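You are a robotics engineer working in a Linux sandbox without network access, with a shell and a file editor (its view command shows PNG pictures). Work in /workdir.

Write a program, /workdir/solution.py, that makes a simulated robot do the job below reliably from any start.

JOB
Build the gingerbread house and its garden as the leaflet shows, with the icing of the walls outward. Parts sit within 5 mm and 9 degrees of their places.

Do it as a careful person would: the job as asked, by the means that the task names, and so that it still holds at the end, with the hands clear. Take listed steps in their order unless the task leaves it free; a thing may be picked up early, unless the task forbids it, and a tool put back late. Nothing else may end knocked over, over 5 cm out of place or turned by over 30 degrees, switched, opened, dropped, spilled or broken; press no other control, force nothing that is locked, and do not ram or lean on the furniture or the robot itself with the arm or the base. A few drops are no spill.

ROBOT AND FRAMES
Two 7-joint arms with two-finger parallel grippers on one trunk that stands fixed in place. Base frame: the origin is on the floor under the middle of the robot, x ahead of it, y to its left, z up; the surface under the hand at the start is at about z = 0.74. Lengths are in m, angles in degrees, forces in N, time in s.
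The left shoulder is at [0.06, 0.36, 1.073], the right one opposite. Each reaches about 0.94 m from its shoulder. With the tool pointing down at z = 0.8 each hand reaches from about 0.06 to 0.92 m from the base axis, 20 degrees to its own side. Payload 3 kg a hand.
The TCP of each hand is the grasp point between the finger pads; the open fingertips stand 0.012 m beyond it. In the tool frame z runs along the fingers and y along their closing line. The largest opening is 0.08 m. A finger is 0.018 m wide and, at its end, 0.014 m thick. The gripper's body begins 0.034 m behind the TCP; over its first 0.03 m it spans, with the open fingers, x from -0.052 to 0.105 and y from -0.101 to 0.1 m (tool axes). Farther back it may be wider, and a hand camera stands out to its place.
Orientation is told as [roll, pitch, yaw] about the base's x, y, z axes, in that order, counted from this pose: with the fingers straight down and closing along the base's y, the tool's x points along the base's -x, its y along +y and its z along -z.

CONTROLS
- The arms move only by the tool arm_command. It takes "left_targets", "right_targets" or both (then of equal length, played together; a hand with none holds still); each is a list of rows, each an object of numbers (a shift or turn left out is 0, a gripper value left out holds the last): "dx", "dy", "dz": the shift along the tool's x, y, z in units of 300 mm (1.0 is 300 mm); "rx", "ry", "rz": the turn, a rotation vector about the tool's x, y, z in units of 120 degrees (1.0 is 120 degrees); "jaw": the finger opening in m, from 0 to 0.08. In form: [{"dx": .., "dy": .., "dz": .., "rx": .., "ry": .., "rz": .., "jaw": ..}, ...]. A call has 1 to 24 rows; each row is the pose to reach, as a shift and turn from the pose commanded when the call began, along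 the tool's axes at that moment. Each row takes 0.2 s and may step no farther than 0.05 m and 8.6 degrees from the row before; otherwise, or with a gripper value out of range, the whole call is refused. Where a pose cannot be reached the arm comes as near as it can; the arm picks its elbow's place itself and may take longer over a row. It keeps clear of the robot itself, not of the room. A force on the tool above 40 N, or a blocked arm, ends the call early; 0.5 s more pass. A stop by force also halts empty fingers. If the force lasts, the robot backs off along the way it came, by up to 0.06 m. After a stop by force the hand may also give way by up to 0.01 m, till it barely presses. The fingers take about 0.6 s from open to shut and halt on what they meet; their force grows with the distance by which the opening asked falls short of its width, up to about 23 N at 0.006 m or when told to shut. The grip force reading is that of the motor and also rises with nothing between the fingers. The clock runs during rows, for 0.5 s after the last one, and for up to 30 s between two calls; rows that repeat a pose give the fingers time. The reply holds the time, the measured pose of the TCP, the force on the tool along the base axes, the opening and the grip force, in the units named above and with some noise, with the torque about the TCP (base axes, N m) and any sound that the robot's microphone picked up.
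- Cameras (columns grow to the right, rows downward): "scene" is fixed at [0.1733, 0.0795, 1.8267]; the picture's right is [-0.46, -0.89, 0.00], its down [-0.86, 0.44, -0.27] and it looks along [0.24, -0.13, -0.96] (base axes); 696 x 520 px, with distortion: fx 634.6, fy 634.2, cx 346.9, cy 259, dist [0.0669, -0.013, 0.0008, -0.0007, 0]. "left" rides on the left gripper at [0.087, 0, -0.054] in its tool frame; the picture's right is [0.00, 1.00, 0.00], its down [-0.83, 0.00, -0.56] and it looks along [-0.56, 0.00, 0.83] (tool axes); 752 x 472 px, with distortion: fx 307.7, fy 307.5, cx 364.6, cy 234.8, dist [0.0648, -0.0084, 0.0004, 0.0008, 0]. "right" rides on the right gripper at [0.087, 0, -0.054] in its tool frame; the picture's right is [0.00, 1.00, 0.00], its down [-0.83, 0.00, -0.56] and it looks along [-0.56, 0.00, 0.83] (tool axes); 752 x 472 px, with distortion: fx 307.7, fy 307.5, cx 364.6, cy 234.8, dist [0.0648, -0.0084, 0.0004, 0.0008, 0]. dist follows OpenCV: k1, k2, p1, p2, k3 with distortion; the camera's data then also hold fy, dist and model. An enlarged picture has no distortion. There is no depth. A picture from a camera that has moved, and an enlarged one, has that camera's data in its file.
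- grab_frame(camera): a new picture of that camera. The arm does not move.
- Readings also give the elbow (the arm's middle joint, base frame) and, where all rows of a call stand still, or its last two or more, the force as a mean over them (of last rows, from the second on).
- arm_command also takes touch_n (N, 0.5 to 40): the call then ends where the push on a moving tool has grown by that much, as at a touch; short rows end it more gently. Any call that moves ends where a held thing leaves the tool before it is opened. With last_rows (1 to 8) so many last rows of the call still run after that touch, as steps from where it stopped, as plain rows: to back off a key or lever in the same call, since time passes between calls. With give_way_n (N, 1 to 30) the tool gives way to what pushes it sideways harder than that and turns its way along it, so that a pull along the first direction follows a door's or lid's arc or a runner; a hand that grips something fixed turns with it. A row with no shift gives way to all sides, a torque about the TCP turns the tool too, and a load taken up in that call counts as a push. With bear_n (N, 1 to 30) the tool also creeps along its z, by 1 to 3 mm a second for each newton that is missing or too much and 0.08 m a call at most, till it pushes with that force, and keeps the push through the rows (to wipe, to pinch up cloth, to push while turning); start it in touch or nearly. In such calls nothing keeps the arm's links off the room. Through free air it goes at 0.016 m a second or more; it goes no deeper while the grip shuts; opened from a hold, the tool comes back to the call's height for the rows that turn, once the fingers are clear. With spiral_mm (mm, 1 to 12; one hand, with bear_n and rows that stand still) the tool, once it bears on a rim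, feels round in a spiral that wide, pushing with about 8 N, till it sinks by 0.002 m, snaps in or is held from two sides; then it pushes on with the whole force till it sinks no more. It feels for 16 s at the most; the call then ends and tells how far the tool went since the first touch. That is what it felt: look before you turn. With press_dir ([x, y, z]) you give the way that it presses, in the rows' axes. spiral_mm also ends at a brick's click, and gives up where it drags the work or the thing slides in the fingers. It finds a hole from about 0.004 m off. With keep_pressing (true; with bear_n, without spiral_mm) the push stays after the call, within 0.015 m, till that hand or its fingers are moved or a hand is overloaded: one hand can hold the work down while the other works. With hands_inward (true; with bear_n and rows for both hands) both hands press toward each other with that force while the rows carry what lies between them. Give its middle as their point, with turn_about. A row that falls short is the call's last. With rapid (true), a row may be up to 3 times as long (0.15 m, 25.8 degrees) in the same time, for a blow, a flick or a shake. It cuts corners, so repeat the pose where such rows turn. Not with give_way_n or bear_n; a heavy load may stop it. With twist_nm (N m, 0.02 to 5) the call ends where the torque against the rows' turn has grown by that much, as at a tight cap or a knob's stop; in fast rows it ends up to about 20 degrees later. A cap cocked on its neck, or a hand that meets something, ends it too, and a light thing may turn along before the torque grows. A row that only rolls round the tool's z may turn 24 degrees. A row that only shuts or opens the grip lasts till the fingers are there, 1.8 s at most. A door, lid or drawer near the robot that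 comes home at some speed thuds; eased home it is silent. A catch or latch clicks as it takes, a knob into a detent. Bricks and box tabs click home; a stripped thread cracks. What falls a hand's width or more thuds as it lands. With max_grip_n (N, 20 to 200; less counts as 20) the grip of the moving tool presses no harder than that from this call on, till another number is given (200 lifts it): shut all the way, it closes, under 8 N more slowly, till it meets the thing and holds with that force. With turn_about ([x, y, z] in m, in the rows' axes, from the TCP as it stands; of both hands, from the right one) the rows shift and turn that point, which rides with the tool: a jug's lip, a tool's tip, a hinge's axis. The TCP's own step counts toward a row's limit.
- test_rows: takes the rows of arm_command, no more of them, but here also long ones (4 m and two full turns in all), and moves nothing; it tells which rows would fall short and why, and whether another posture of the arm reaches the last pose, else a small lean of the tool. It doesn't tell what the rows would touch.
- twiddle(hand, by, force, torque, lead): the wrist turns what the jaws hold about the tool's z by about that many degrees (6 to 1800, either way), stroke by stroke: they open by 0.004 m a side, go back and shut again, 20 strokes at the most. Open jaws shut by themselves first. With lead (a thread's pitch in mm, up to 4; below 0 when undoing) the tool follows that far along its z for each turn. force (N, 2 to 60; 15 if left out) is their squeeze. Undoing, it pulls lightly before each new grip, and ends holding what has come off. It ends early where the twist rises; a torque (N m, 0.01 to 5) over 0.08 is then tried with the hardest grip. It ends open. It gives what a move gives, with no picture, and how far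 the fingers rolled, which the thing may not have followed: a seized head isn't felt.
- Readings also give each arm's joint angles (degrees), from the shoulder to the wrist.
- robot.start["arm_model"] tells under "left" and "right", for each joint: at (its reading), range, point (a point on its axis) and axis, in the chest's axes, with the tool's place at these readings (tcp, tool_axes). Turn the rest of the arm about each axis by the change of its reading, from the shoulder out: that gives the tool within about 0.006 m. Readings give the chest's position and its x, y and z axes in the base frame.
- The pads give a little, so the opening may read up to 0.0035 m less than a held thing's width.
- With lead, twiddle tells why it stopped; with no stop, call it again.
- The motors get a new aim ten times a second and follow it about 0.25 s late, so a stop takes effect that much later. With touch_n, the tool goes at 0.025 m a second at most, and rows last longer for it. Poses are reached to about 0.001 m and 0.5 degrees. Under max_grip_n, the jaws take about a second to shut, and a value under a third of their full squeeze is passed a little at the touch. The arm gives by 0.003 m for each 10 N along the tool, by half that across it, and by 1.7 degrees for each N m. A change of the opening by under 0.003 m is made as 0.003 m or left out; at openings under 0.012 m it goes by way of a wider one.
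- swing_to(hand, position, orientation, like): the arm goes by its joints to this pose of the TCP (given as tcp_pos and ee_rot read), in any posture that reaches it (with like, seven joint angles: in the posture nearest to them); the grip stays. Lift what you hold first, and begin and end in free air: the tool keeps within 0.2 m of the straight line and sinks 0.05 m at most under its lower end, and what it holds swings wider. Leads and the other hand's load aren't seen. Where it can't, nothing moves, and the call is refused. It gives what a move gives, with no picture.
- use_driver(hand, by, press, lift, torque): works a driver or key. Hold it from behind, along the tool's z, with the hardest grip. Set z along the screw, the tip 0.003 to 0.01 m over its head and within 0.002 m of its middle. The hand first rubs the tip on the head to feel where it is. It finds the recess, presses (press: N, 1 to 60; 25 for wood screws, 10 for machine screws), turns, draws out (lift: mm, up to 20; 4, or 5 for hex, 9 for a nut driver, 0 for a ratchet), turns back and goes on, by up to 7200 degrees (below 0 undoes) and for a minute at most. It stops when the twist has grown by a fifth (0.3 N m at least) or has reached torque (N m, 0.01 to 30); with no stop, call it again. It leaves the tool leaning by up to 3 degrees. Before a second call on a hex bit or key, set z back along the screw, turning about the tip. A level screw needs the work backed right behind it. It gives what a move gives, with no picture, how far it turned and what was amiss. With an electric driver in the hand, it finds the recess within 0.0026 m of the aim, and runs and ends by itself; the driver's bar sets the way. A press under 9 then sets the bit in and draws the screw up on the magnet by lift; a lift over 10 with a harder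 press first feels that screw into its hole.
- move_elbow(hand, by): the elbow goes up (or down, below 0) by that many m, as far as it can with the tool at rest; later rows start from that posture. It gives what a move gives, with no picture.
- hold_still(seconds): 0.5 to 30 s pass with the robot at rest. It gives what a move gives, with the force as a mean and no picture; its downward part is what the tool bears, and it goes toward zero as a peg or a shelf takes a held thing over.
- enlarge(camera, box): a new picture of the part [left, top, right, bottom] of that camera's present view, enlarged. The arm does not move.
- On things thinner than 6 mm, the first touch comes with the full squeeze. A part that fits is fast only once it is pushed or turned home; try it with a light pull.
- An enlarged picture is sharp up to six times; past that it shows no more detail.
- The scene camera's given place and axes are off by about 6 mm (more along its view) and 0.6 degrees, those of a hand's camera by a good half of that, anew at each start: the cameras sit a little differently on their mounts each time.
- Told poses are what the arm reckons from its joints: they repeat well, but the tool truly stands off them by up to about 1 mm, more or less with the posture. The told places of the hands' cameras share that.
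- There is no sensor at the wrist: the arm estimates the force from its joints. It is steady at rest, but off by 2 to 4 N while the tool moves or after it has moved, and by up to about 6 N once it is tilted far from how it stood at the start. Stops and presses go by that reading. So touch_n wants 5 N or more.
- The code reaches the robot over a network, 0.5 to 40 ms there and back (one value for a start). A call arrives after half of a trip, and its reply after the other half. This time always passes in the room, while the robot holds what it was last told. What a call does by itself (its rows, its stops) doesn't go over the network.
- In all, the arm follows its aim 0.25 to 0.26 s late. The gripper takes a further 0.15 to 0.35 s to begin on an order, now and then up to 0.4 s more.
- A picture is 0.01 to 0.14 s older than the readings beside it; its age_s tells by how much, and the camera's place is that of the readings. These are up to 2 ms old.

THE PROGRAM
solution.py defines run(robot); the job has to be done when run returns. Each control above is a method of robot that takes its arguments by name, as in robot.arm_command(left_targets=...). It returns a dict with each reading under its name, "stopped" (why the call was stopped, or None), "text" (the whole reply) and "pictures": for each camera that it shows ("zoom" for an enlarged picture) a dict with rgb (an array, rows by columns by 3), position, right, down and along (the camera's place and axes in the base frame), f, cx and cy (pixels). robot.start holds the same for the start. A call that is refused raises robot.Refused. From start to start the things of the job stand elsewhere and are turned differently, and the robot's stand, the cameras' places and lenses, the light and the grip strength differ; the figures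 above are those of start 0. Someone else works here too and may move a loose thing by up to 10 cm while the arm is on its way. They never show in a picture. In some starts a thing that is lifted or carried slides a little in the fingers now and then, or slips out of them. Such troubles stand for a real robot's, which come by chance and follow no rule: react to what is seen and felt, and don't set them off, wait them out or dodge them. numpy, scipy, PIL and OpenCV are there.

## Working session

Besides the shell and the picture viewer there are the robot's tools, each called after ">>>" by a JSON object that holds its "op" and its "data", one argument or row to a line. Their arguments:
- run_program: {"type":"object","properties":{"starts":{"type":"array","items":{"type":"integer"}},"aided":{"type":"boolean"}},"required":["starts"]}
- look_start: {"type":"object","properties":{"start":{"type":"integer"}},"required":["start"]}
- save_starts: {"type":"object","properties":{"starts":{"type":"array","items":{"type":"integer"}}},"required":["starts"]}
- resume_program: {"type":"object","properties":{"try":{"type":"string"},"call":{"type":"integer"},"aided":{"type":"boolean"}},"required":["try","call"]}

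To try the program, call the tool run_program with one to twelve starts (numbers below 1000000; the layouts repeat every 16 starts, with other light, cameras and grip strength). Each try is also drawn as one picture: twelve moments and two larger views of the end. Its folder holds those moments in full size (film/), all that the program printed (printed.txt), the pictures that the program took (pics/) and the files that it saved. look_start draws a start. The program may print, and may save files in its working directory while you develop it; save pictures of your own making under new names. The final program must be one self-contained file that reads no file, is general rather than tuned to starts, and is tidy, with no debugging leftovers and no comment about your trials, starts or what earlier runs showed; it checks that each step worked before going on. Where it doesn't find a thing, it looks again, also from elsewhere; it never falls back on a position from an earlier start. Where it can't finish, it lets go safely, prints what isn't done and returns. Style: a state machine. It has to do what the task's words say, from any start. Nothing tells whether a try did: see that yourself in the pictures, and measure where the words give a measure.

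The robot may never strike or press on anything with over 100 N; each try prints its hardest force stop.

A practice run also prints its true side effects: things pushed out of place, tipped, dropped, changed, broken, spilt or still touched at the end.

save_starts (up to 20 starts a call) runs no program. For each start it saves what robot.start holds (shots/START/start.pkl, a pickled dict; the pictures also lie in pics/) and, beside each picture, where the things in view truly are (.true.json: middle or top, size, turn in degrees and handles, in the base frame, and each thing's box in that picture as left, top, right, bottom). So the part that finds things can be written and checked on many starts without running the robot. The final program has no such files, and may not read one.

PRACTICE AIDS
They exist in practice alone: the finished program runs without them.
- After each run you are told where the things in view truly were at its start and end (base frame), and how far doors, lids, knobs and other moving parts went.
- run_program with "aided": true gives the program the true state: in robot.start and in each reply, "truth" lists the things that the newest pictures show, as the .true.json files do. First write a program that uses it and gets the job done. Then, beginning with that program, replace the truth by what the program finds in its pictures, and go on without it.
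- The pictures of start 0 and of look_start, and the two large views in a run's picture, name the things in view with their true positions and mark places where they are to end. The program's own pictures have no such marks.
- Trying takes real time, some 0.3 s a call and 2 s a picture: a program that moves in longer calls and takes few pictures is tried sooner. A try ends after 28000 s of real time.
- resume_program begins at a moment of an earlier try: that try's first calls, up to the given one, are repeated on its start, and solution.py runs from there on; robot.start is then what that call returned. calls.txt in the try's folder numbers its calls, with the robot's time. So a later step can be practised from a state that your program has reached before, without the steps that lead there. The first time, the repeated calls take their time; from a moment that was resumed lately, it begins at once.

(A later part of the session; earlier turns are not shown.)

```bash
cd /workdir; wc -l dev/src/*.py; cat dev/src/70_job.py
```

```text
    92 dev/src/10_geometry.py
   195 dev/src/20_shapes.py
   334 dev/src/30_vision.py
    90 dev/src/35_search.py
   222 dev/src/40_parts.py
   217 dev/src/50_arm.py
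   340 dev/src/60_plan.py
   515 dev/src/65_world.py
   460 dev/src/70_job.py
  2465 total


# ------------------------------------------------------------------------------------------ job

State = Enum("State", "SURVEY NEXT CHOOSE SEARCH STUDY PLAN DRAG PICK HAND_OVER CARRY ALIGN MEASURE SEAT RELEASE "
                      "VERIFY INSPECT RECOVER LET_GO PARK DONE")


class Job:
    """The state machine.  Each state is a method that returns the next state or raises a Setback."""

    PATIENCE = 12
    SLIP_TURNS = (-32, -17, 17, 32)

    def __init__(self, robot):
        self.world = World(Rig(robot))
        self.strategy = Strategy(self.world)
        self.surveyed, self.inspections = False, 0
        # The present step: the part that it needs, and the part that is being moved for it.
        self.step, self.setbacks, self.searches, self.redone = None, 0, 0, 0
        self.needed = self.part = self.last_seen = None
        # The present move: its plan, where the part came from, and how it is being set down.
        self.route = self.origin = self.arm = self.wide = None
        self.stance = self.seat_pose = self.height = self.failed = None
        self.way, self.drift, self.failures, self.seatings, self.measures, self.short = UP, np.eye(4), 0, 0, 0, 0.0
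        self.hold_doubted = self.witnessed = self.base_checked = False

    def run(self):
        state = State.SURVEY
        while state is not State.DONE:
            try:
                state = getattr(self, state.name.lower())()
            except Setback as setback:
                print(f"{self.step.kind.name if self.step else 'table'}, {state.name.lower()}: {setback}")
                self.setbacks, self.failed = self.setbacks + 1, state
                following = State.RECOVER if self.setbacks < self.PATIENCE + 3 else State.LET_GO
                state = {State.LET_GO: State.PARK, State.PARK: State.DONE}.get(state, following)
        for step in self.steps_left():
            print(f"Not done: {step.kind.name}")

    def steps_left(self):
        return [step for step in STEPS if not any(part.step is step for part in self.world.parts)]

    def candidates(self):
        return [part for part in self.world.unbuilt() if part.kind is self.step.kind]

    @property
    def strict(self):
        """Whether a part that is only just within its bounds is still worth seating anew."""
        return self.redone < 4 and self.setbacks < 7

    # Finding out what to do.

    def survey(self):
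        self.world.survey()
        self.surveyed = True
        return State.NEXT

    def next(self):
        left = self.steps_left()
        self.step, self.last_seen = left[0] if left else None, None
        self.setbacks = self.searches = self.redone = 0
        for arm in self.world.arms:
            arm.mishaps = []
        return State.CHOOSE if left else State.INSPECT

    def choose(self):
        """Of the parts that would do for the step, takes the easiest; but first one that is a hindrance."""
        parts = [part for part in self.candidates() if part.pose is not None]
        if self.setbacks >= self.PATIENCE:
            return State.PARK
        if len(parts) < sum(step.kind is self.step.kind for step in self.steps_left()) and not (parts and self.searches > 3):
            return State.SEARCH
        goal = self.strategy.goal(self.step)

        def effort(part):
            if norm(part.pose[:3, 3] - goal.pose[:3, 3]) < 45:
                return 0
            plan = self.strategy.direct(part, goal)
            return plan.cost if plan else 99 + part.detours // 3 - part.centre[2] / 100 - part.pose[2, 2]

        self.needed = min(parts, key=effort) if len(parts) > 1 else parts[0]
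        self.part = self.strategy.hindrance(self.step, self.needed) or self.needed
        return State.PLAN if self.part.slab is self.world.rack else State.STUDY

    def search(self):
        """Looks for the step's parts, first where one was last seen and then farther and farther from there."""
        world, from_rack = self.world, any(self.step.kind is kind for kind, _ in RACK_PARTS)
        near = self.last_seen if self.last_seen is not None else (world.rack if from_rack else world.board).centre
        places = [(slab, np.array((x, 0, 0))) for slab in world.slabs for x in (0, 150, -150)]
        places += [(world.board, np.array((0, -170, 0))), (world.rack, np.array((0, 170, 0)))]
        places.sort(key=lambda place: norm(place[0].centre + place[1] - near) + norm(place[1]))
        slab, aside = places[self.searches % len(places)]
        self.searches += 1
        if self.searches == 2:
            world.recheck()
        world.sweep(slab, world.unbuilt(), aside)
        if all(part.pose is None for part in self.candidates()):
            raise Setback("not found")
        return State.CHOOSE

    def study(self):
        """Looks closely at the chosen part, to know just how it lies."""
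        part = self.part
        if self.setbacks >= self.PATIENCE:
            return State.PARK
        self.last_seen = part.centre
        views = self.world.study(part)
        found = self.world.fit_part(part, views)
        if found.quality > (0.35 if part.slab else 0.55):
            part.pose = found.pose
            self.world.face(part, views)
            return State.PLAN
        self.setbacks += 0.5
        if self.world.recheck():
            return State.CHOOSE
        part.pose = part.slab = None
        return State.SEARCH

    def plan(self):
        """Plans to bring the part to its place, to set it down in a better way first or to clear what hinders it."""
        part, strategy, due = self.part, self.strategy, self.part is self.needed
        if due and self.world.in_place(part.pose, self.step, self.strict):
            part.slab, part.step = self.world.base, self.step
            return State.NEXT
        goal = strategy.goal(next(step for step in self.steps_left() if step.kind is part.kind))
        self.route = strategy.route(part, goal, None if due else self.needed)
        if self.route:
            drag = self.route.pick.cost + self.setbacks > 11 and part.detours < 3 and strategy.drag(part)
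            return State.DRAG if drag and drag.stance.cost < 0 else State.PICK
        if strategy.within_reach(part):
            part.detours += 1
            raise Setback(f"no grip would bring the {part.kind.name} to a free place")
        self.part = strategy.obstacle(part) or part
        return State.DRAG if self.part is part else State.STUDY

    # Moving a part.

    def approach(self, arm, stance, opening):
        """Brings the hand over the part and looks at it once more.  Returns the tool's pose for it, None if it is gone."""
        world, part = self.world, self.part
        self.arm, self.wide, self.way, self.height, self.last_seen = arm, opening, stance.way, None, part.centre
        arm.mishaps.append(stance.tool)
        arm.grip(opening)
        above = shifted(backed_off(stance.tool, self.way), 35 * self.way)
        joints = arm.chain.follow(stance.joints, above)
        world.bring(arm, above, stance.joints if joints is None else joints)
        view = arm.look(part.centre, part.shape.radius + 15)
        found = fit(part, [view], world.scene(part), (1, 1, 0.3, 0.3, 0.3, 1), (4, 2.5, 1.5), frame(part.centre))
        if found.quality < 0.4 and view.fill(part, world.scene(part))[1] > 0.25:
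            self.setbacks += 1
            return None
        return shifted(stance.tool, (found.quality > 0.4) * (moved(found.pose, part.shape.centre) - part.centre))

    def drag(self):
        """Slides a part that lies too tight for a grip to where there is room, with the fingertips pressed on its top."""
        world, part, drag = self.world, self.part, self.strategy.drag(self.part)
        part.detours += 1
        if not drag:
            raise Setback(f"no grip would do for the {part.kind.name}")
        arm, tool = drag.arm, self.approach(drag.arm, drag.stance, 0)
        if tool is None:
            return State.STUDY
        arm.move(backed_off(tool, self.way), 5, touch=10)
        arm.move(tool, 2.5, touch=8)
        arm.glide(raised(tool, -8), 0.8, touch=5)
        arm.glide(raised(arm.tool, -1.2), 0.6)
        arm.glide(shifted(arm.tool, drag.shift), 3, touch=10)
        arm.glide(raised(arm.tool, 4), 2)
        part.pose, self.setbacks = shifted(part.pose, (arm.tool - tool)[:3, 3] * (1, 1, 0)), self.setbacks + 1
        self.open_and_rise()
        slab = min(world.slabs, key=lambda slab: norm(slab.centre - part.centre))
        world.sweep(slab, world.unbuilt(), (part.centre - slab.centre) * (1, 1, 0))
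        return State.CHOOSE

    def grasp(self, arm, hold):
        """Closes the fingers on the part, which then is the arm's load."""
        part = self.part
        arm.pinch(hold.width)
        if not (arm.gripping() and -5.5 < arm.opening - hold.width < 2.5 and arm.opening > 2):
            raise Setback(f"the fingers closed to {arm.opening:.0f} mm")
        part.shape = part.kind.shape.squashed(hold.tool[:3, 1], min((arm.opening + 0.3 + arm.squeeze / 50) / hold.width, 1))
        arm.load, arm.held, self.failures, self.seatings, self.drift = part, inverse(hold.tool), 0, 0, np.eye(4)

    def pick(self):
        """Grips the part and lifts it."""
        part, (_, arm, hold, stance, target, relay) = self.part, self.route
        tool = self.approach(arm, stance, hold.width + 2 * stance.gap)
        if tool is None:
            return State.STUDY
        arm.move(backed_off(tool, self.way), 5, touch=10)
        arm.move(tool, 2.5, touch=8)
        self.grasp(arm, hold)
        arm.mishaps.pop()
        self.hold_doubted, self.base_checked = target.depth > 10 and (part.pegged or not part.slab), False
        self.origin = part.slab and Target(part.pose, part.slab, part.kind.depth, RETURN_DROPS)
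        way, part.slab = part.pose[:3, 2] if part.slab and part.kind.depth else self.way, None
        arm.move(shifted(arm.tool, way * 25), 4)
        self.way = UP
        return State.HAND_OVER if relay else State.CARRY

    def hand_over(self):
        """Holds the part upright in the air, and takes it over from above with the other hand."""
        world, part, giver, (offer, posture, onward) = self.world, self.part, self.arm, self.route.relay
        taker, tool, wide = onward.arm, onward.pick.tool, onward.hold.width + 28
        self.check_hold()
        world.park(taker)
        world.bring(giver, offer, posture)
        self.check_hold()
        taker.grip(wide)
        joints = taker.chain.follow(onward.pick.joints, raised(tool, 200))
        if joints is None or not world.planner(taker).visit([(raised(tool, 200), joints)]):
            raise Setback("the hands cannot meet")
        try:
            taker.move(raised(tool, 50), 15)
            taker.move(tool, 2.5, touch=8)
            self.grasp(taker, onward.hold)
        except Setback:
            taker.grip(wide)
            taker.move(raised(tool, 200))
            raise
        slab, pose = world.vacancies(part.kind)[0]
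        self.arm, self.route, self.origin = taker, onward, Target(pose, slab, part.kind.depth, RETURN_DROPS)
        giver.load, self.hold_doubted = None, True
        giver.grip(self.wide)
        giver.move(giver.tool @ frame((0, 0, -60)), 5)
        taker.move(raised(taker.tool, 150))
        return State.CARRY

    def check_hold(self):
        if not self.arm.gripping():
            raise Setback("the part slipped out of the fingers")
        self.part.pose = self.drift @ self.arm.tool @ self.arm.held

    def tool_at(self, height, askew=False):
        """Where the tool has to be told to go for the held part to stand at a height over its place."""
        middle = frame(self.seat_pose[:3, 3])
        pose = raised(middle @ frame(rz=askew * self.route.target.turn) @ inverse(middle) @ self.seat_pose, height)
        return inverse(self.drift) @ pose @ inverse(self.arm.held)

    def carry(self):
        """Brings the part over its place, to where it hangs clear of all round it."""
        world, arm, part, target = self.world, self.arm, self.part, self.route.target
        self.drift, self.measures, self.witnessed = np.eye(4), 0, False
        self.check_hold()
        planner = world.planner(arm)
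        self.stance = planner.best_stance(planner.relief.placings(part.kind, inverse(arm.held), self.route.hold.width, target))
        if not self.stance:
            self.failures += 5
            raise Setback("the part cannot be set down with this grip")
        self.seat_pose, self.wide = self.stance.tool @ arm.held, self.route.hold.width + 2 * self.stance.gap
        heights = np.arange(target.depth + 12 + 20 * self.hold_doubted, 150, 4)
        poses = np.array([self.tool_at(height, True) @ arm.held for height in heights])
        self.height = heights[np.argmax(planner.relief.clearance(moved(poses, part.kind.shape.skin)) >= 7)]
        above = self.tool_at(self.height, True)
        arm.mishaps.append(self.stance.tool)
        if norm(offset(arm.tool, above)) < 25:
            arm.move(above, 4, touch=10)
        else:
            joints = arm.chain.follow(self.stance.joints, above)
            world.bring(arm, above, self.stance.joints if joints is None else joints)
        arm.mishaps.pop()
        return State.ALIGN

    # Setting a part down.

    def look_at_place(self):
        """The view from the hand.  On the base, it tells how far the hand truly stands off its told pose."""
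        world, view, before = self.world, self.arm.look(), self.world.base.pose
        if self.route.target.slab is world.base and angle(view.origin - self.route.target.mouth, UP) < 70:
            if world.follow(world.base, [view]):
                self.seat_pose = world.base.pose @ inverse(before) @ self.seat_pose
                self.drift = world.anchor(view, self.seat_pose[:3, 3])
            elif not self.base_checked:
                self.base_checked = not world.recheck()
                raise Setback("the base was not seen in its place")
        return view

    def looks_at_place(self):
        """The same, after the view of the other hand if that still stands by as a witness."""
        views = [self.look_at_place()]
        if self.witnessed:
            place = moved(self.seat_pose, self.part.shape.centre)
            views.insert(0, self.arm.other.look(place, self.part.shape.radius + 55))
            self.world.anchor(views[0], place)
        return views

    def has_turned(self, views, margin):
        """Whether the views show the part to have turned in the fingers, as clearly as the margin asks."""
        self.check_hold()
        part, tool, scene = self.part, self.drift @ self.arm.tool, self.world.scene(self.part)
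        believed = fit(part, views, scene, (0.5, 0.4, 0.5, 0.4, 0.6, 0.4), (2.5, 1.5), tool)
        rival = max((fit(Body(part.shape, tool @ frame(ry=turn) @ self.arm.held), views, scene, (1, 0.3, 1, 0.4, 4, 0.4),
                         (5, 3, 1.5), tool) for turn in self.SLIP_TURNS), key=lambda found: found.quality * found.support)
        return (rival.quality > believed.quality + margin and rival.support > (1 + margin) * believed.support + 20 * margin
                and difference(part.kind.shape, rival.pose, part.pose)[1] > 8)

    def align(self):
        """Checks the part against its place, and lowers it to just over the mouth."""
        depth = self.route.target.depth
        self.check_hold()
        if (self.has_turned([self.look_at_place()], 0.2 if self.measures else 0.08) or self.hold_doubted) and self.measures < 2:
            return State.MEASURE
        if self.height < depth + 25:
            return State.SEAT
        self.arm.move(self.tool_at(self.height - 4, True), 3, touch=8)
        self.height = depth + 12
        self.arm.move(self.tool_at(self.height, True), 2.5, touch=7)
        return State.ALIGN

    def measure(self):
        """Finds how the part sits in the fingers, with the other hand's camera looking at it from the side."""
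        world, arm, part = self.world, self.arm, self.part
        self.height = max(self.height, self.route.target.depth + 32)
        arm.move(self.tool_at(self.height, True), 5, touch=10)
        view = self.look_at_place()
        self.check_hold()
        witness, tool = world.planner(arm.other), self.drift @ arm.tool
        witness.others = np.array([arm.joints, self.stance.joints])
        views = world.examine(part, view, witness)
        guesses = [(0, part.pose), (0.06, raised(part.pose, -7))]
        guesses += [(0.08, tool @ frame(ry=turn) @ arm.held) for turn in self.SLIP_TURNS]
        spread = np.array([2, 0.6, 2, 2.5, 5, 2.5]) * (1 if len(views) > 1 else 0.3)
        fits = [(fit(Body(part.shape, pose), views, world.scene(part), spread, (6, 4, 2.5, 1.5), tool), doubt)
                for doubt, pose in guesses]
        found = max(fits, key=lambda pair: pair[0].quality - pair[1] * (1 + 20 / (pair[0].support + 1)))[0]
        if found.quality > 0.35:
            arm.held = inverse(tool) @ found.pose
        self.hold_doubted, self.witnessed, self.measures = False, len(views) > 1, self.measures + 1
        return State.ALIGN

    def seat(self):
        """Lowers the part gently into its place; after two misses, each time a little to another side."""
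        arm, target, drop = self.arm, self.route.target, self.stance.drop
        self.seatings += 1
        if self.seatings > 2:
            self.drift = shifted(self.drift, 1.4 * frame(rz=120 * self.seatings)[:3, 0])
        if not target.slab and self.failures:
            arm.glide(self.tool_at(drop), 1.5, 7)
            return State.RELEASE
        if target.turn:
            arm.move(self.tool_at(self.height - 2), 2, touch=10)
        arm.move(self.tool_at(max(target.depth, drop) + 5), 2, touch=7)
        goal = self.tool_at(drop)
        if not arm.glide(goal, 1.5, 7, self.tool_at(max(target.depth, drop) + 3)) and arm.tool[2, 3] > goal[2, 3] + 2:
            arm.glide(goal, 1.0, 9)
        self.check_hold()
        self.short = arm.tool[2, 3] - goal[2, 3]
        if self.short > np.clip(target.depth - 5.5 - drop, 2.5 if target.slab else 7, 8):
            raise Setback(f"the part was held up {self.short:.0f} mm over its place")
        if target.depth and self.seatings < 4 and self.has_turned(self.looks_at_place(), 0.2):
            raise Setback("the part has turned in the fingers")
        return State.RELEASE

    def open_and_rise(self):
        arm = self.arm
        if arm.load:
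            arm.load.shape, arm.load = arm.load.kind.shape, None
        arm.grip(self.wide)
        arm.move(backed_off(arm.tool, self.way), 5)
        arm.move(shifted(arm.tool, 35 * self.way), 10)
        self.way = UP

    def release(self):
        """Lets go.  The lollipop is first leaned on the rim of its wide hole, so that it does not topple across it."""
        arm, part, target = self.arm, self.part, self.route.target
        if part.kind is LOLLY and target.step:
            arm.glide(shifted(arm.tool, 3.3 * unit(np.cross(arm.tool[:3, 1], UP))), 1.2)
        part.pose, part.slab, part.detours = self.seat_pose, target.slab, part.detours + (not target.step)
        self.open_and_rise()
        if target is self.origin:
            self.last_seen, self.searches = self.world.base.centre, 0
            return State.SEARCH
        return State.VERIFY if target.step else State.CHOOSE

    def verify(self):
        """Checks that the part sits in its place: from the hands as they stand and, in any doubt, from the side."""
        world, part = self.world, self.part
        views = self.looks_at_place()
        part.pose = shifted(self.seat_pose, -self.step.aside * world.base.pose[:3, 0])
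        found, bar = world.judge(part, views), 0.6
        if found.quality < bar or self.short > 2 or not world.in_place(found.pose, self.step, True):
            found = world.judge(part, world.examine(part, views[-1]))
            bar = 0.45 if self.short > 2 else 0.2 if part.kind.depth > 10 else 0.38
        if found.quality < bar or not world.in_place(found.pose, self.step, self.strict):
            self.redone += 1
            self.condemn(part, found)
            raise Setback("the part does not sit in its place")
        part.pose, part.step = found.pose, self.step
        return State.NEXT

    def condemn(self, part, found):
        """Takes back the belief that the part is built in."""
        near = norm(found.pose[:3, 3] - part.pose[:3, 3]) < 12 and part.kind.depth > 10
        part.pose, part.slab, part.step = found.pose if found.quality > 0.4 else None, part.slab if near else None, None

    def inspect(self):
        """Looks over the whole house, and does again what is no longer in its place."""
        world = self.world
        self.inspections += 1
        if self.inspections > 3:
            return State.PARK
        points = np.vstack([part.marks[::8] for part in world.parts])
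        views = world.views_of(points, world.scene(), 4, (300,), (30, 50), None)
        if not world.follow(world.base, views) and world.recheck():
            return State.INSPECT
        for view in views:
            world.anchor(view, world.base.centre)
        for part in world.parts:
            found = world.judge(part, views)
            if found.quality < 0.45 or not world.in_place(found.pose, part.step, False):
                closer = world.examine(part, None)
                found = world.judge(part, closer)
                missing = any(fill < 0.4 and shown > 0.3 for fill, shown in (view.fill(part, world.scene(part))
                                                                             for view in closer))
                if missing or (found.quality > 0.5 and not world.in_place(found.pose, part.step, False)):
                    print(f"{part.kind.name}: no longer in its place")
                    self.condemn(part, found)
        return State.NEXT if self.steps_left() else State.PARK

    # When things go wrong, and at the end.

    def recover(self):
        """After a setback: tries again with the part if it is still held, or puts it back; else begins the step anew."""
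        arm = self.arm
        if not self.surveyed:
            return State.SURVEY if self.setbacks < 3 else State.PARK
        if arm and arm.load and arm.gripping():
            if self.height and norm((arm.tool @ arm.held - self.seat_pose)[:2, 3]) < 15:
                arm.move(raised(arm.tool, max(self.tool_at(self.height)[2, 3] - arm.tool[2, 3], 0)), 3)
            self.hold_doubted = True
            self.failures += 2 if self.failed in (State.HAND_OVER, State.CARRY) else 1
            if self.failures >= 5 or (self.setbacks >= self.PATIENCE and self.route.target.step):
                arm.mishaps.append(self.route.pick.tool)
                self.check_hold()
                untried = self.route.target is not self.origin and self.origin
                self.origin = self.strategy.refuge(arm, self.route.hold.width, untried)
                self.route, self.failures, self.seatings = self.route._replace(target=self.origin, relay=None), 0, 0
            return State.HAND_OVER if self.route.relay else State.CARRY
        if arm and arm.load:
            self.part.pose, self.last_seen, self.searches = None, arm.tool[:3, 3], 0
        if arm and (arm.load or arm.tool[2, 3] < self.world.table + 160):
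            self.open_and_rise()
        return State.CHOOSE if self.step else State.INSPECT

    def let_go(self):
        """Lowers what is still held until it touches something, and leaves it there."""
        if self.arm and self.arm.load:
            self.arm.glide(raised(self.arm.tool, self.world.table + 15 - self.arm.tool[2, 3]), 3, touch=6)
            self.open_and_rise()
        return State.PARK

    def park(self):
        for arm in self.world.arms:
            self.world.park(arm)
        return State.DONE


def run(robot):
    Job(robot).run()
```

```bash
cd /workdir; cat dev/src/60_plan.py
```

```text
# ------------------------------------------------------------------------------------- planning

# The room left between the part and each open finger, how far the tool stands off the part's middle, and the cost.
# A loose part in a tight place may be gripped off its middle: the fingers nudge it there.
GAPS = ((7, 0, 0), (4, 0, 0.4), (2.5, 0, 1.2))
NUDGES = ((4, 2.8, 1.8), (4, -2.8, 1.8), (3, 4, 3.5), (3, -4, 3.5))

Stance = namedtuple("Stance", "cost tool way gap drop joints", defaults=(0, 0, None))
Plan = namedtuple("Plan", "cost arm hold pick target relay", defaults=(None,))
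Drag = namedtuple("Drag", "arm stance shift")
Relay = namedtuple("Relay", "tool joints onward")


class Relief:
    """The height of the scene over each square millimetre.  A hand clear of it is also clear on its way up.

    That way is given as the shift for each millimetre of height; it may lean, to lead out from under the eaves.
    """

    CORNER, SIZE = np.array([100, -850]), (1700, 950)
    MARGINS = (0.6, 1, 2, 3, 5, 8, 24)
    FINGERS = np.vstack([moved(body.pose, FINGER.skin) for body in hand_bodies(np.eye(4), 0)[1:]])
    SIDES = np.repeat([0.5, -0.5], len(FINGER.skin))

    def __init__(self, bodies, table, way=UP):
        self.table, self.way, self.known = table, way, {}
        height = np.full(self.SIZE, table, np.float32)
        for body in bodies:
            for corners, planes in zip(body.shape.pieces, body.shape.planes):
                cells = self.cells(moved(body.pose, corners))
                (x0, y0), (x1, y1) = cells.min(0), cells.max(0) + 1
                x, y = np.meshgrid(np.arange(x0, x1) + self.CORNER[0], np.arange(y0, y1) + self.CORNER[1])
                starts = moved(inverse(body.pose), np.stack([x, y, 0 * x + table], -1))
                enter, leave = crossing(planes, starts, way @ body.pose[:3, :3])
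                height[y0:y1, x0:x1] = np.maximum(height[y0:y1, x0:x1], np.where(enter < leave, table + leave, 0))
        self.levels, grown = [], 0
        for margin in self.MARGINS:
            for _ in range(grown, int(margin)):
                grown += 1
                height = cv2.dilate(height, cv2.getStructuringElement(cv2.MORPH_RECT if grown % 2 == 0 else cv2.MORPH_CROSS, (3, 3)))
            self.levels.append(height.ravel())

    def cells(self, points):
        feet = points[..., :2] - (points[..., 2:] - self.table) * self.way[:2] if self.way[:2].any() else points[..., :2]
        return np.clip(feet - self.CORNER + 0.5, 0, np.subtract(self.SIZE[::-1], 1)).astype(int)

    def height(self, points):
        return self.levels[0][self.cells(points) @ (1, self.SIZE[1])]

    def clearance(self, points, most=8):
        """For each set of points, the margin by which it stands clear; below zero where it does not."""
        cells = self.cells(points)
        cells = cells[..., 1] * self.SIZE[1] + cells[..., 0]
        return np.max([np.minimum((points[..., 2] - level[cells]).min(-1), margin)
                       for margin, level in zip(self.MARGINS, self.levels) if margin <= most], 0)

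    def hand_clearance(self, tools, openings):
        """The same for a hand at each of some poses; its body needs more room than its fingers."""
        spans = np.reshape(openings, (-1, 1, 1)) * tools[:, None, :3, 1]
        room = np.minimum(self.clearance(moved(tools, self.FINGERS[::6]) + spans * self.SIDES[::6, None], 0.6),
                          self.clearance(moved(tools, PALM.corners), 0.6))
        free = np.flatnonzero(room > 0)
        for some in np.split(free, range(100, free.size, 100)) if free.size else ():
            room[some] = np.minimum(self.clearance(moved(tools[some], self.FINGERS) + spans[some] * self.SIDES[:, None]),
                                    self.clearance(moved(tools[some], PALM.skin)) * 1.25 - 2)
        return room

    def stances(self, tools, widths, drops, gaps, turn=None):
        """The best way to stand at each of these poses with the fingers open, after its number; the cheapest first."""
        widths, least, best = np.broadcast_to(widths, len(tools)), np.zeros(len(tools)), {}
        index = np.flatnonzero((tools[:, 2, 2] < -0.35) & (np.abs(tools[:, 2, 1]) < 0.62))
        least[index[self.clearance(moved(raised(tools[index], drops[-1][0]), PALM.skin[::9]), 0.6) > 0]] = np.inf
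        for (drop, drop_cost), (gap, aside, gap_cost) in itertools.product(drops, gaps):
            index = np.flatnonzero(least > drop_cost + gap_cost)
            if not index.size:
                continue
            poses, openings = tools[index] @ frame((0, aside, 0)), widths[index] + 2 * gap
            room = self.hand_clearance(raised(poses, drop), openings)
            askew = (np.abs(poses[:, :3, 1] @ self.way) > 0.08) & (room > 0)
            if askew.any():
                room[askew] = np.minimum(room[askew], self.hand_clearance(
                    backed_off(raised(poses[askew], drop), self.way), openings[askew]))
            if turn is not None:
                room = np.minimum(room, self.hand_clearance(turn @ poses, widths[index]))
            for k, pose, cost in zip(index, poses, tightness(room) + drop_cost + gap_cost):
                if cost < least[k]:
                    least[k] = cost
                    best[k] = Stance(cost + (angle(pose[:3, 2], -UP) / 50) ** 2 + norm(self.way - UP), pose, self.way, gap, drop)
        return sorted(best.items(), key=lambda entry: entry[1].cost)

    def pickings(self, part, grips):
        """Those of the holds by which the part can be taken where it is, each with its stances."""
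        poses, found = levelled(part.kind, part.pose) @ part.kind.spins, {}
        tools = (poses @ np.reshape([hold.tool for hold in grips], (-1, 1, 4, 4))).reshape(-1, 4, 4)
        widths = np.repeat([hold.width for hold in grips], len(poses))
        for k, stance in self.stances(tools, widths, ((0, 0),), GAPS if part.slab else GAPS + NUDGES):
            found.setdefault(k // len(poses), []).append(stance)
        return [(grips[k], stances) for k, stances in found.items()]

    def placings(self, kind, grip, width, target):
        """The stances for setting down a part that is held with the tool at grip in its frame."""
        key = grip.tobytes(), target
            tools, turn = levelled(kind, target.pose) @ kind.spins @ grip, target.entry if target.turn else None
            self.known[key] = [stance for _, stance in self.stances(tools, width, target.drops, GAPS, turn)]

    def crowding(self, points, floor):
        """How closely things stand round the points; the farther off they are, the taller they have to be to count."""
        ring = turned([(radius, 0) for radius in (10, 20, 35, 60, 90)], 12)
        return ramp(self.height(points[:, None] + ring) - floor - norm(ring) / 2, -8, 8).mean()


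def tightness(room):
    """The cost of passing things at this distance."""
    return np.where(room >= 0.9, 6 / np.maximum(room, 0.9) - 0.75, np.inf)


def backed_off(tool, way):
    """The tool drawn back from a grip, as nearly along the way up as the open fingers allow."""
    closing = tool[..., :3, 1]
    return shifted(tool, 18 * unit(way - closing * (closing @ way)[..., None]))


def pressings(part):
    """Poses of the tool, drawn at random, with the shut fingers just over a level spot of the part; and their costs."""
    random, own = np.random.default_rng(0), Relief([part], 0)
    yaws, tilts, rolls = random.uniform((0, 0, 0), (360, 60, 360), (3000, 3)).T
    turns = Rotation.from_euler("ZYZ", np.c_[yaws, tilts, rolls], degrees=True).as_rotvec(degrees=True)
    tools = twist(np.c_[random.choice(part.marks, len(turns)), turns]) @ DOWN @ frame((0, 0, -12))
    fingers = moved(tools, Relief.FINGERS)
    gaps = np.array([fingers[..., 2] - own.height(fingers + miss) for miss in [0 * UP, *turned([(2.5, 0)], 4)]])
    levers = norm((fingers[np.arange(len(tools)), gaps[0].argmin(1)] - part.marks.mean(0))[:, :2])
    tools = shifted(tools, np.outer(-gaps[0].min(1), UP))
    costs = levers / 12 + 1.5 * np.ptp(gaps.min(2), axis=0) + (tilts / 45) ** 2
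    good = (costs < 7) & (own.clearance(moved(tools, PALM.skin[::9]), 3) >= 3)
    return tools[good], costs[good]


class Planner:
    """Chooses postures, grips, ways and viewpoints for an arm among the things of a scene."""

    BALL = unit(np.vstack([turned([(1, 0), (0.8, -0.6), (0.4, -0.9)], 8), -UP]))
    HAND = np.array([(0, -65, -70), (0, 0, -70), (0, 65, -70), (85, 0, -65), (0, 0, 0), (0, 0, 55.0)])
    LIFTS = (0, 35, 70, 110, 160, 220, 290)
    WAYPOINTS = ((430, 330, 1130, 0), (350, 540, 1120, 20), (480, 150, 1120, -45), (480, 300, 1080, 80), (420, 300, 1100, -100))

    def __init__(self, arm, relief):
        self.arm, self.chain, self.relief, self.known = arm, arm.chain, relief, {}
        self.others = None

    def hand_points(self):
        """Points on the hand and on what it holds, in the tool's frame."""
        load = [Body(self.arm.load.kind.shape, self.arm.held)] if self.arm.load else []
        return np.vstack([moved(body.pose, body.shape.skin[::2]) for body in hand_bodies(np.eye(4), self.arm.opening) + load])

    def outline(self, chain, joints):
        """The balls of an arm and of its hand."""
        centres, radii = chain.spheres(joints)
        return (np.concatenate([centres, moved(chain.forward(joints)[0], self.HAND)], 1),
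                np.r_[radii, 55, 55, 55, 35, 55, 55])

    def slack(self, joints, of_other=False):
        """By how much the arm in each posture keeps farther than it must off the scene, the trunk and the other arm."""
        centres, radii = self.outline(self.chain, joints)
        points = (centres[:, :, None] + radii[:, None, None] * self.BALL)[:, :-len(self.HAND)].reshape(len(joints), -1, 3)
        slacks = [self.relief.clearance(points) - 8, (norm(centres[..., :2]) - radii - 130).min(1),
                  (centres[:, 4:, 0] - radii[4:] - 110).min(1)]
        if of_other:
            other = self.arm.other
            others, sizes = self.outline(other.chain, other.joints[None] if self.others is None else self.others)
            slacks.append((norm(centres[:, None, :, None] - others[:, None]) - radii[:, None] - sizes - 25).min((1, 2, 3)))
        return np.minimum(np.array(slacks).T, 0)

    def is_free(self, joints):
        return joints is not None and not self.slack(joints[None]).any()

    def posture(self, tool, lift=0.0, of_other=False):
        """The cost and the joint angles of the best posture for the pose from which the tool can also rise, or None."""
        joints, reached = self.chain.solve(tool, np.vstack([self.chain.SEEDS, self.arm.joints]), True)
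        joints = joints[reached & ~self.slack(joints, of_other).any(1)]
        costs = self.chain.strain(joints) + norm(joints - self.arm.joints) / 400
        for k in np.argsort(costs)[:4]:
            above = self.chain.follow(joints[k], raised(tool, lift)) if lift else joints[k]
            if above is not None:
                return costs[k] + max(self.chain.strain(above) - self.chain.strain(joints[k]), 0), joints[k]
        return None

    def best_stance(self, stances, bound=np.inf):
        """The stance that is cheapest with its posture and the mishaps near it counted, or None."""
        best = None
        for stance in stances:
            if stance.cost >= bound:
                break
            tool = raised(stance.tool, stance.drop)
            key = tuple(np.round(np.r_[tool[:3, :3].ravel() * 12, tool[:3, 3] / 60]))
                self.known[key] = self.posture(tool, 90)
            if self.known[key]:
                mishaps = sum(norm(offset(tool, other) / (30, 30, 30, 25, 25, 25)) < 1 for other in self.arm.mishaps)
                cost = stance.cost + 0.5 * self.known[key][0] + 2.5 * mishaps
                joints = self.chain.follow(self.known[key][1], tool) if cost < bound else None
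                if self.is_free(joints) and all(self.is_free(self.chain.follow(joints, raised(tool, lift))) for lift in (50, 90)):
                    bound, best = cost, stance._replace(cost=cost, joints=joints)
        return best

    def plan(self, kind, pickings, target, bound=np.inf):
        """The cheapest way to bring a part to the target with one of the holds by which it can be taken, or None."""
        options, best = [], None
        for hold, pick in pickings:
            if hold.cost + pick[0].cost < bound and (place := self.relief.placings(kind, hold.tool, hold.width, target)):
                options.append((hold.cost + pick[0].cost + place[0].cost, hold, pick, place))
        for least, hold, pick, place in sorted(options, key=lambda option: option[0]):
            if least >= bound:
                break
            pick = self.best_stance(pick, bound - hold.cost - place[0].cost)
            place = pick and self.best_stance(place, bound - hold.cost - pick.cost)
            if place:
                bound = hold.cost + pick.cost + place.cost
                best = Plan(bound, self.arm, hold, pick, target)
        return best

    def way(self, origin, goal):
        """From one posture to another: how far to rise first, and the postures before and after the swing; or None."""
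        points = self.hand_points()

        def ends(joints):
            tool = self.chain.forward(joints[None])[0][0]
            for lift in self.LIFTS:
                joints = self.chain.follow(joints, raised(tool, lift)) if lift else joints
                if joints is None:
                    return
                if self.relief.clearance(moved(raised(tool, lift), points), 24) >= 18:
                    yield lift, joints

        least = np.minimum(1.2 * self.slack(origin[None], True), (0, -20, -20, 0))
        for (rise, start), (_, end) in sorted(itertools.product(ends(origin), ends(goal)), key=lambda p: p[0][0] + p[1][0]):
            path = np.linspace(start, end, 5 + int(np.abs(end - start).max() / 2.5))
            if ((self.relief.clearance(moved(self.chain.forward(path)[0], points), 24) >= 15).all()
                    and (self.slack(path, True) >= least).all()):
                return rise, start, end
        return None

    def routes(self, goal):
        """The chains of ways that lead to a posture: the direct one, and those by way of a high pose."""
        if direct := self.way(self.arm.joints, goal):
            yield [direct]
        for x, y, z, yaw in self.WAYPOINTS:
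            if via := self.posture(frame((x, y * self.arm.side, z), rz=yaw * self.arm.side) @ DOWN, of_other=True):
                if (second := self.way(via[1], goal)) and (first := self.way(self.arm.joints, via[1])):
                    yield [first, second]

    def legs(self, start, end):
        """The postures at which to break a swing so that the tool keeps near straight lines."""
        places = self.chain.forward(np.linspace(start, end, 9))[0][:, :3, 3]
        bow = norm(places - np.linspace(places[0], places[-1], 9)).max()
        if bow < 110 and places[:, 2].min() > places[[0, -1], 2].min() - 25 and np.abs(end - start).max() < 130:
            return [end]
        return self.legs(start, (start + end) / 2) + self.legs((start + end) / 2, end)

    def travel(self, goal, route):
        """Brings the tool to the goal: up, across by swings of the joints, and down.  Returns whether it could."""
        for rise, start, end in route:
            if rise:
                self.arm.move(raised(self.arm.tool, rise))
            if not all(self.arm.swing(posture) for posture in self.legs(start, end)):
                return False
        if norm(offset(self.arm.tool, goal)) <= 6:
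            return True
        if not self.arm.glide(goal, 5.0, touch=12):
            raise Setback(f"the {self.arm.name} hand met something on its way")
        return self.arm.stands_at(goal)

    def go(self, tool):
        """Travels to a pose in the best posture for it, if need be from higher up.  Returns whether there was a way."""
        for rise in (0, 60, 120) if (posture := self.posture(tool, of_other=True)) else ():
            if rise and self.arm.tool[2, 3] < tool[2, 3] + 200:
                self.arm.glide(raised(self.arm.tool, rise), 10)
            if self.visit([(tool, posture[1])]):
                return True
        return False

    def visit(self, stops):
        """Travels to the first of some poses with postures to which there is a way.  Returns whether there was one."""
        return any(self.travel(tool, route) for tool, joints in stops[:5] for route in self.routes(joints))

    def aimed(self, point, distance, yaw, slant):
        """The tool's pose at which its camera looks at the point, from a slant off the vertical."""
        tool = frame(ry=angle(self.arm.mount[:3, 2], UP) - slant, rz=yaw) @ DOWN
        camera = tool @ self.arm.mount
        return shifted(tool, point - distance * camera[:3, 2] - camera[:3, 3])

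    def viewpoints(self, point, distances, slants, worth, yaws=range(0, 360, 30)):
        """Reachable poses for a look at the point, with their postures, the best first by what each camera is worth."""
        tools = np.array([self.aimed(point, *choice) for choice in itertools.product(distances, yaws, slants)])
        tools = tools[self.relief.clearance(moved(tools, self.hand_points()), 24) >= 20]
        costs = [norm(tool[:3, 3] - point) / 250 - worth(self.arm.camera(tool)) for tool in tools]
        found = []
        for k in np.argsort(costs):
            if len(found) > 2 and costs[k] > found[0][0]:
                break
            if posture := self.posture(tools[k], of_other=True):
                found = sorted(found + [(costs[k] + 0.25 * posture[0], tools[k], posture[1])], key=lambda entry: entry[0])
        return [entry[1:] for entry in found]


def levelled(kind, pose):
    """The pose; of a round part, the one of its equal poses in which its y axis lies level."""
    if len(kind.spins) <= 2 or abs(pose[2, 2]) > 0.99:
        return pose
    return pose @ frame(rz=heading(pose[2, :2]))


class Target:
    """Where to set a part down: its pose, the slab that takes it, how deep it goes in and how high it may be let go.

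    A target with a step is the part's place in the house.
    """

    def __init__(self, pose, slab=None, depth=0, drops=((0.8, 0), (2, 1), (4, 2)), step=None):
        self.slab, self.depth, self.drops, self.step = slab, depth, drops, step
        self.local = inverse(slab.pose) @ pose if slab else pose
        self.turn = step.entry_turn if step else 0

    @property
    def pose(self):
        return self.slab.pose @ self.local if self.slab else self.local

    @property
    def mouth(self):
        """The point over the target at the height of its slab's top."""
        return np.r_[self.pose[:2, 3], self.slab.pose[2, 3]]

    @property
    def entry(self):
        """The motion that lifts the part from its place to where it is turned straight on its way down."""
        middle = frame(self.pose[:3, 3])
        return raised(middle @ frame(rz=self.turn), self.depth + 12) @ inverse(middle)
```

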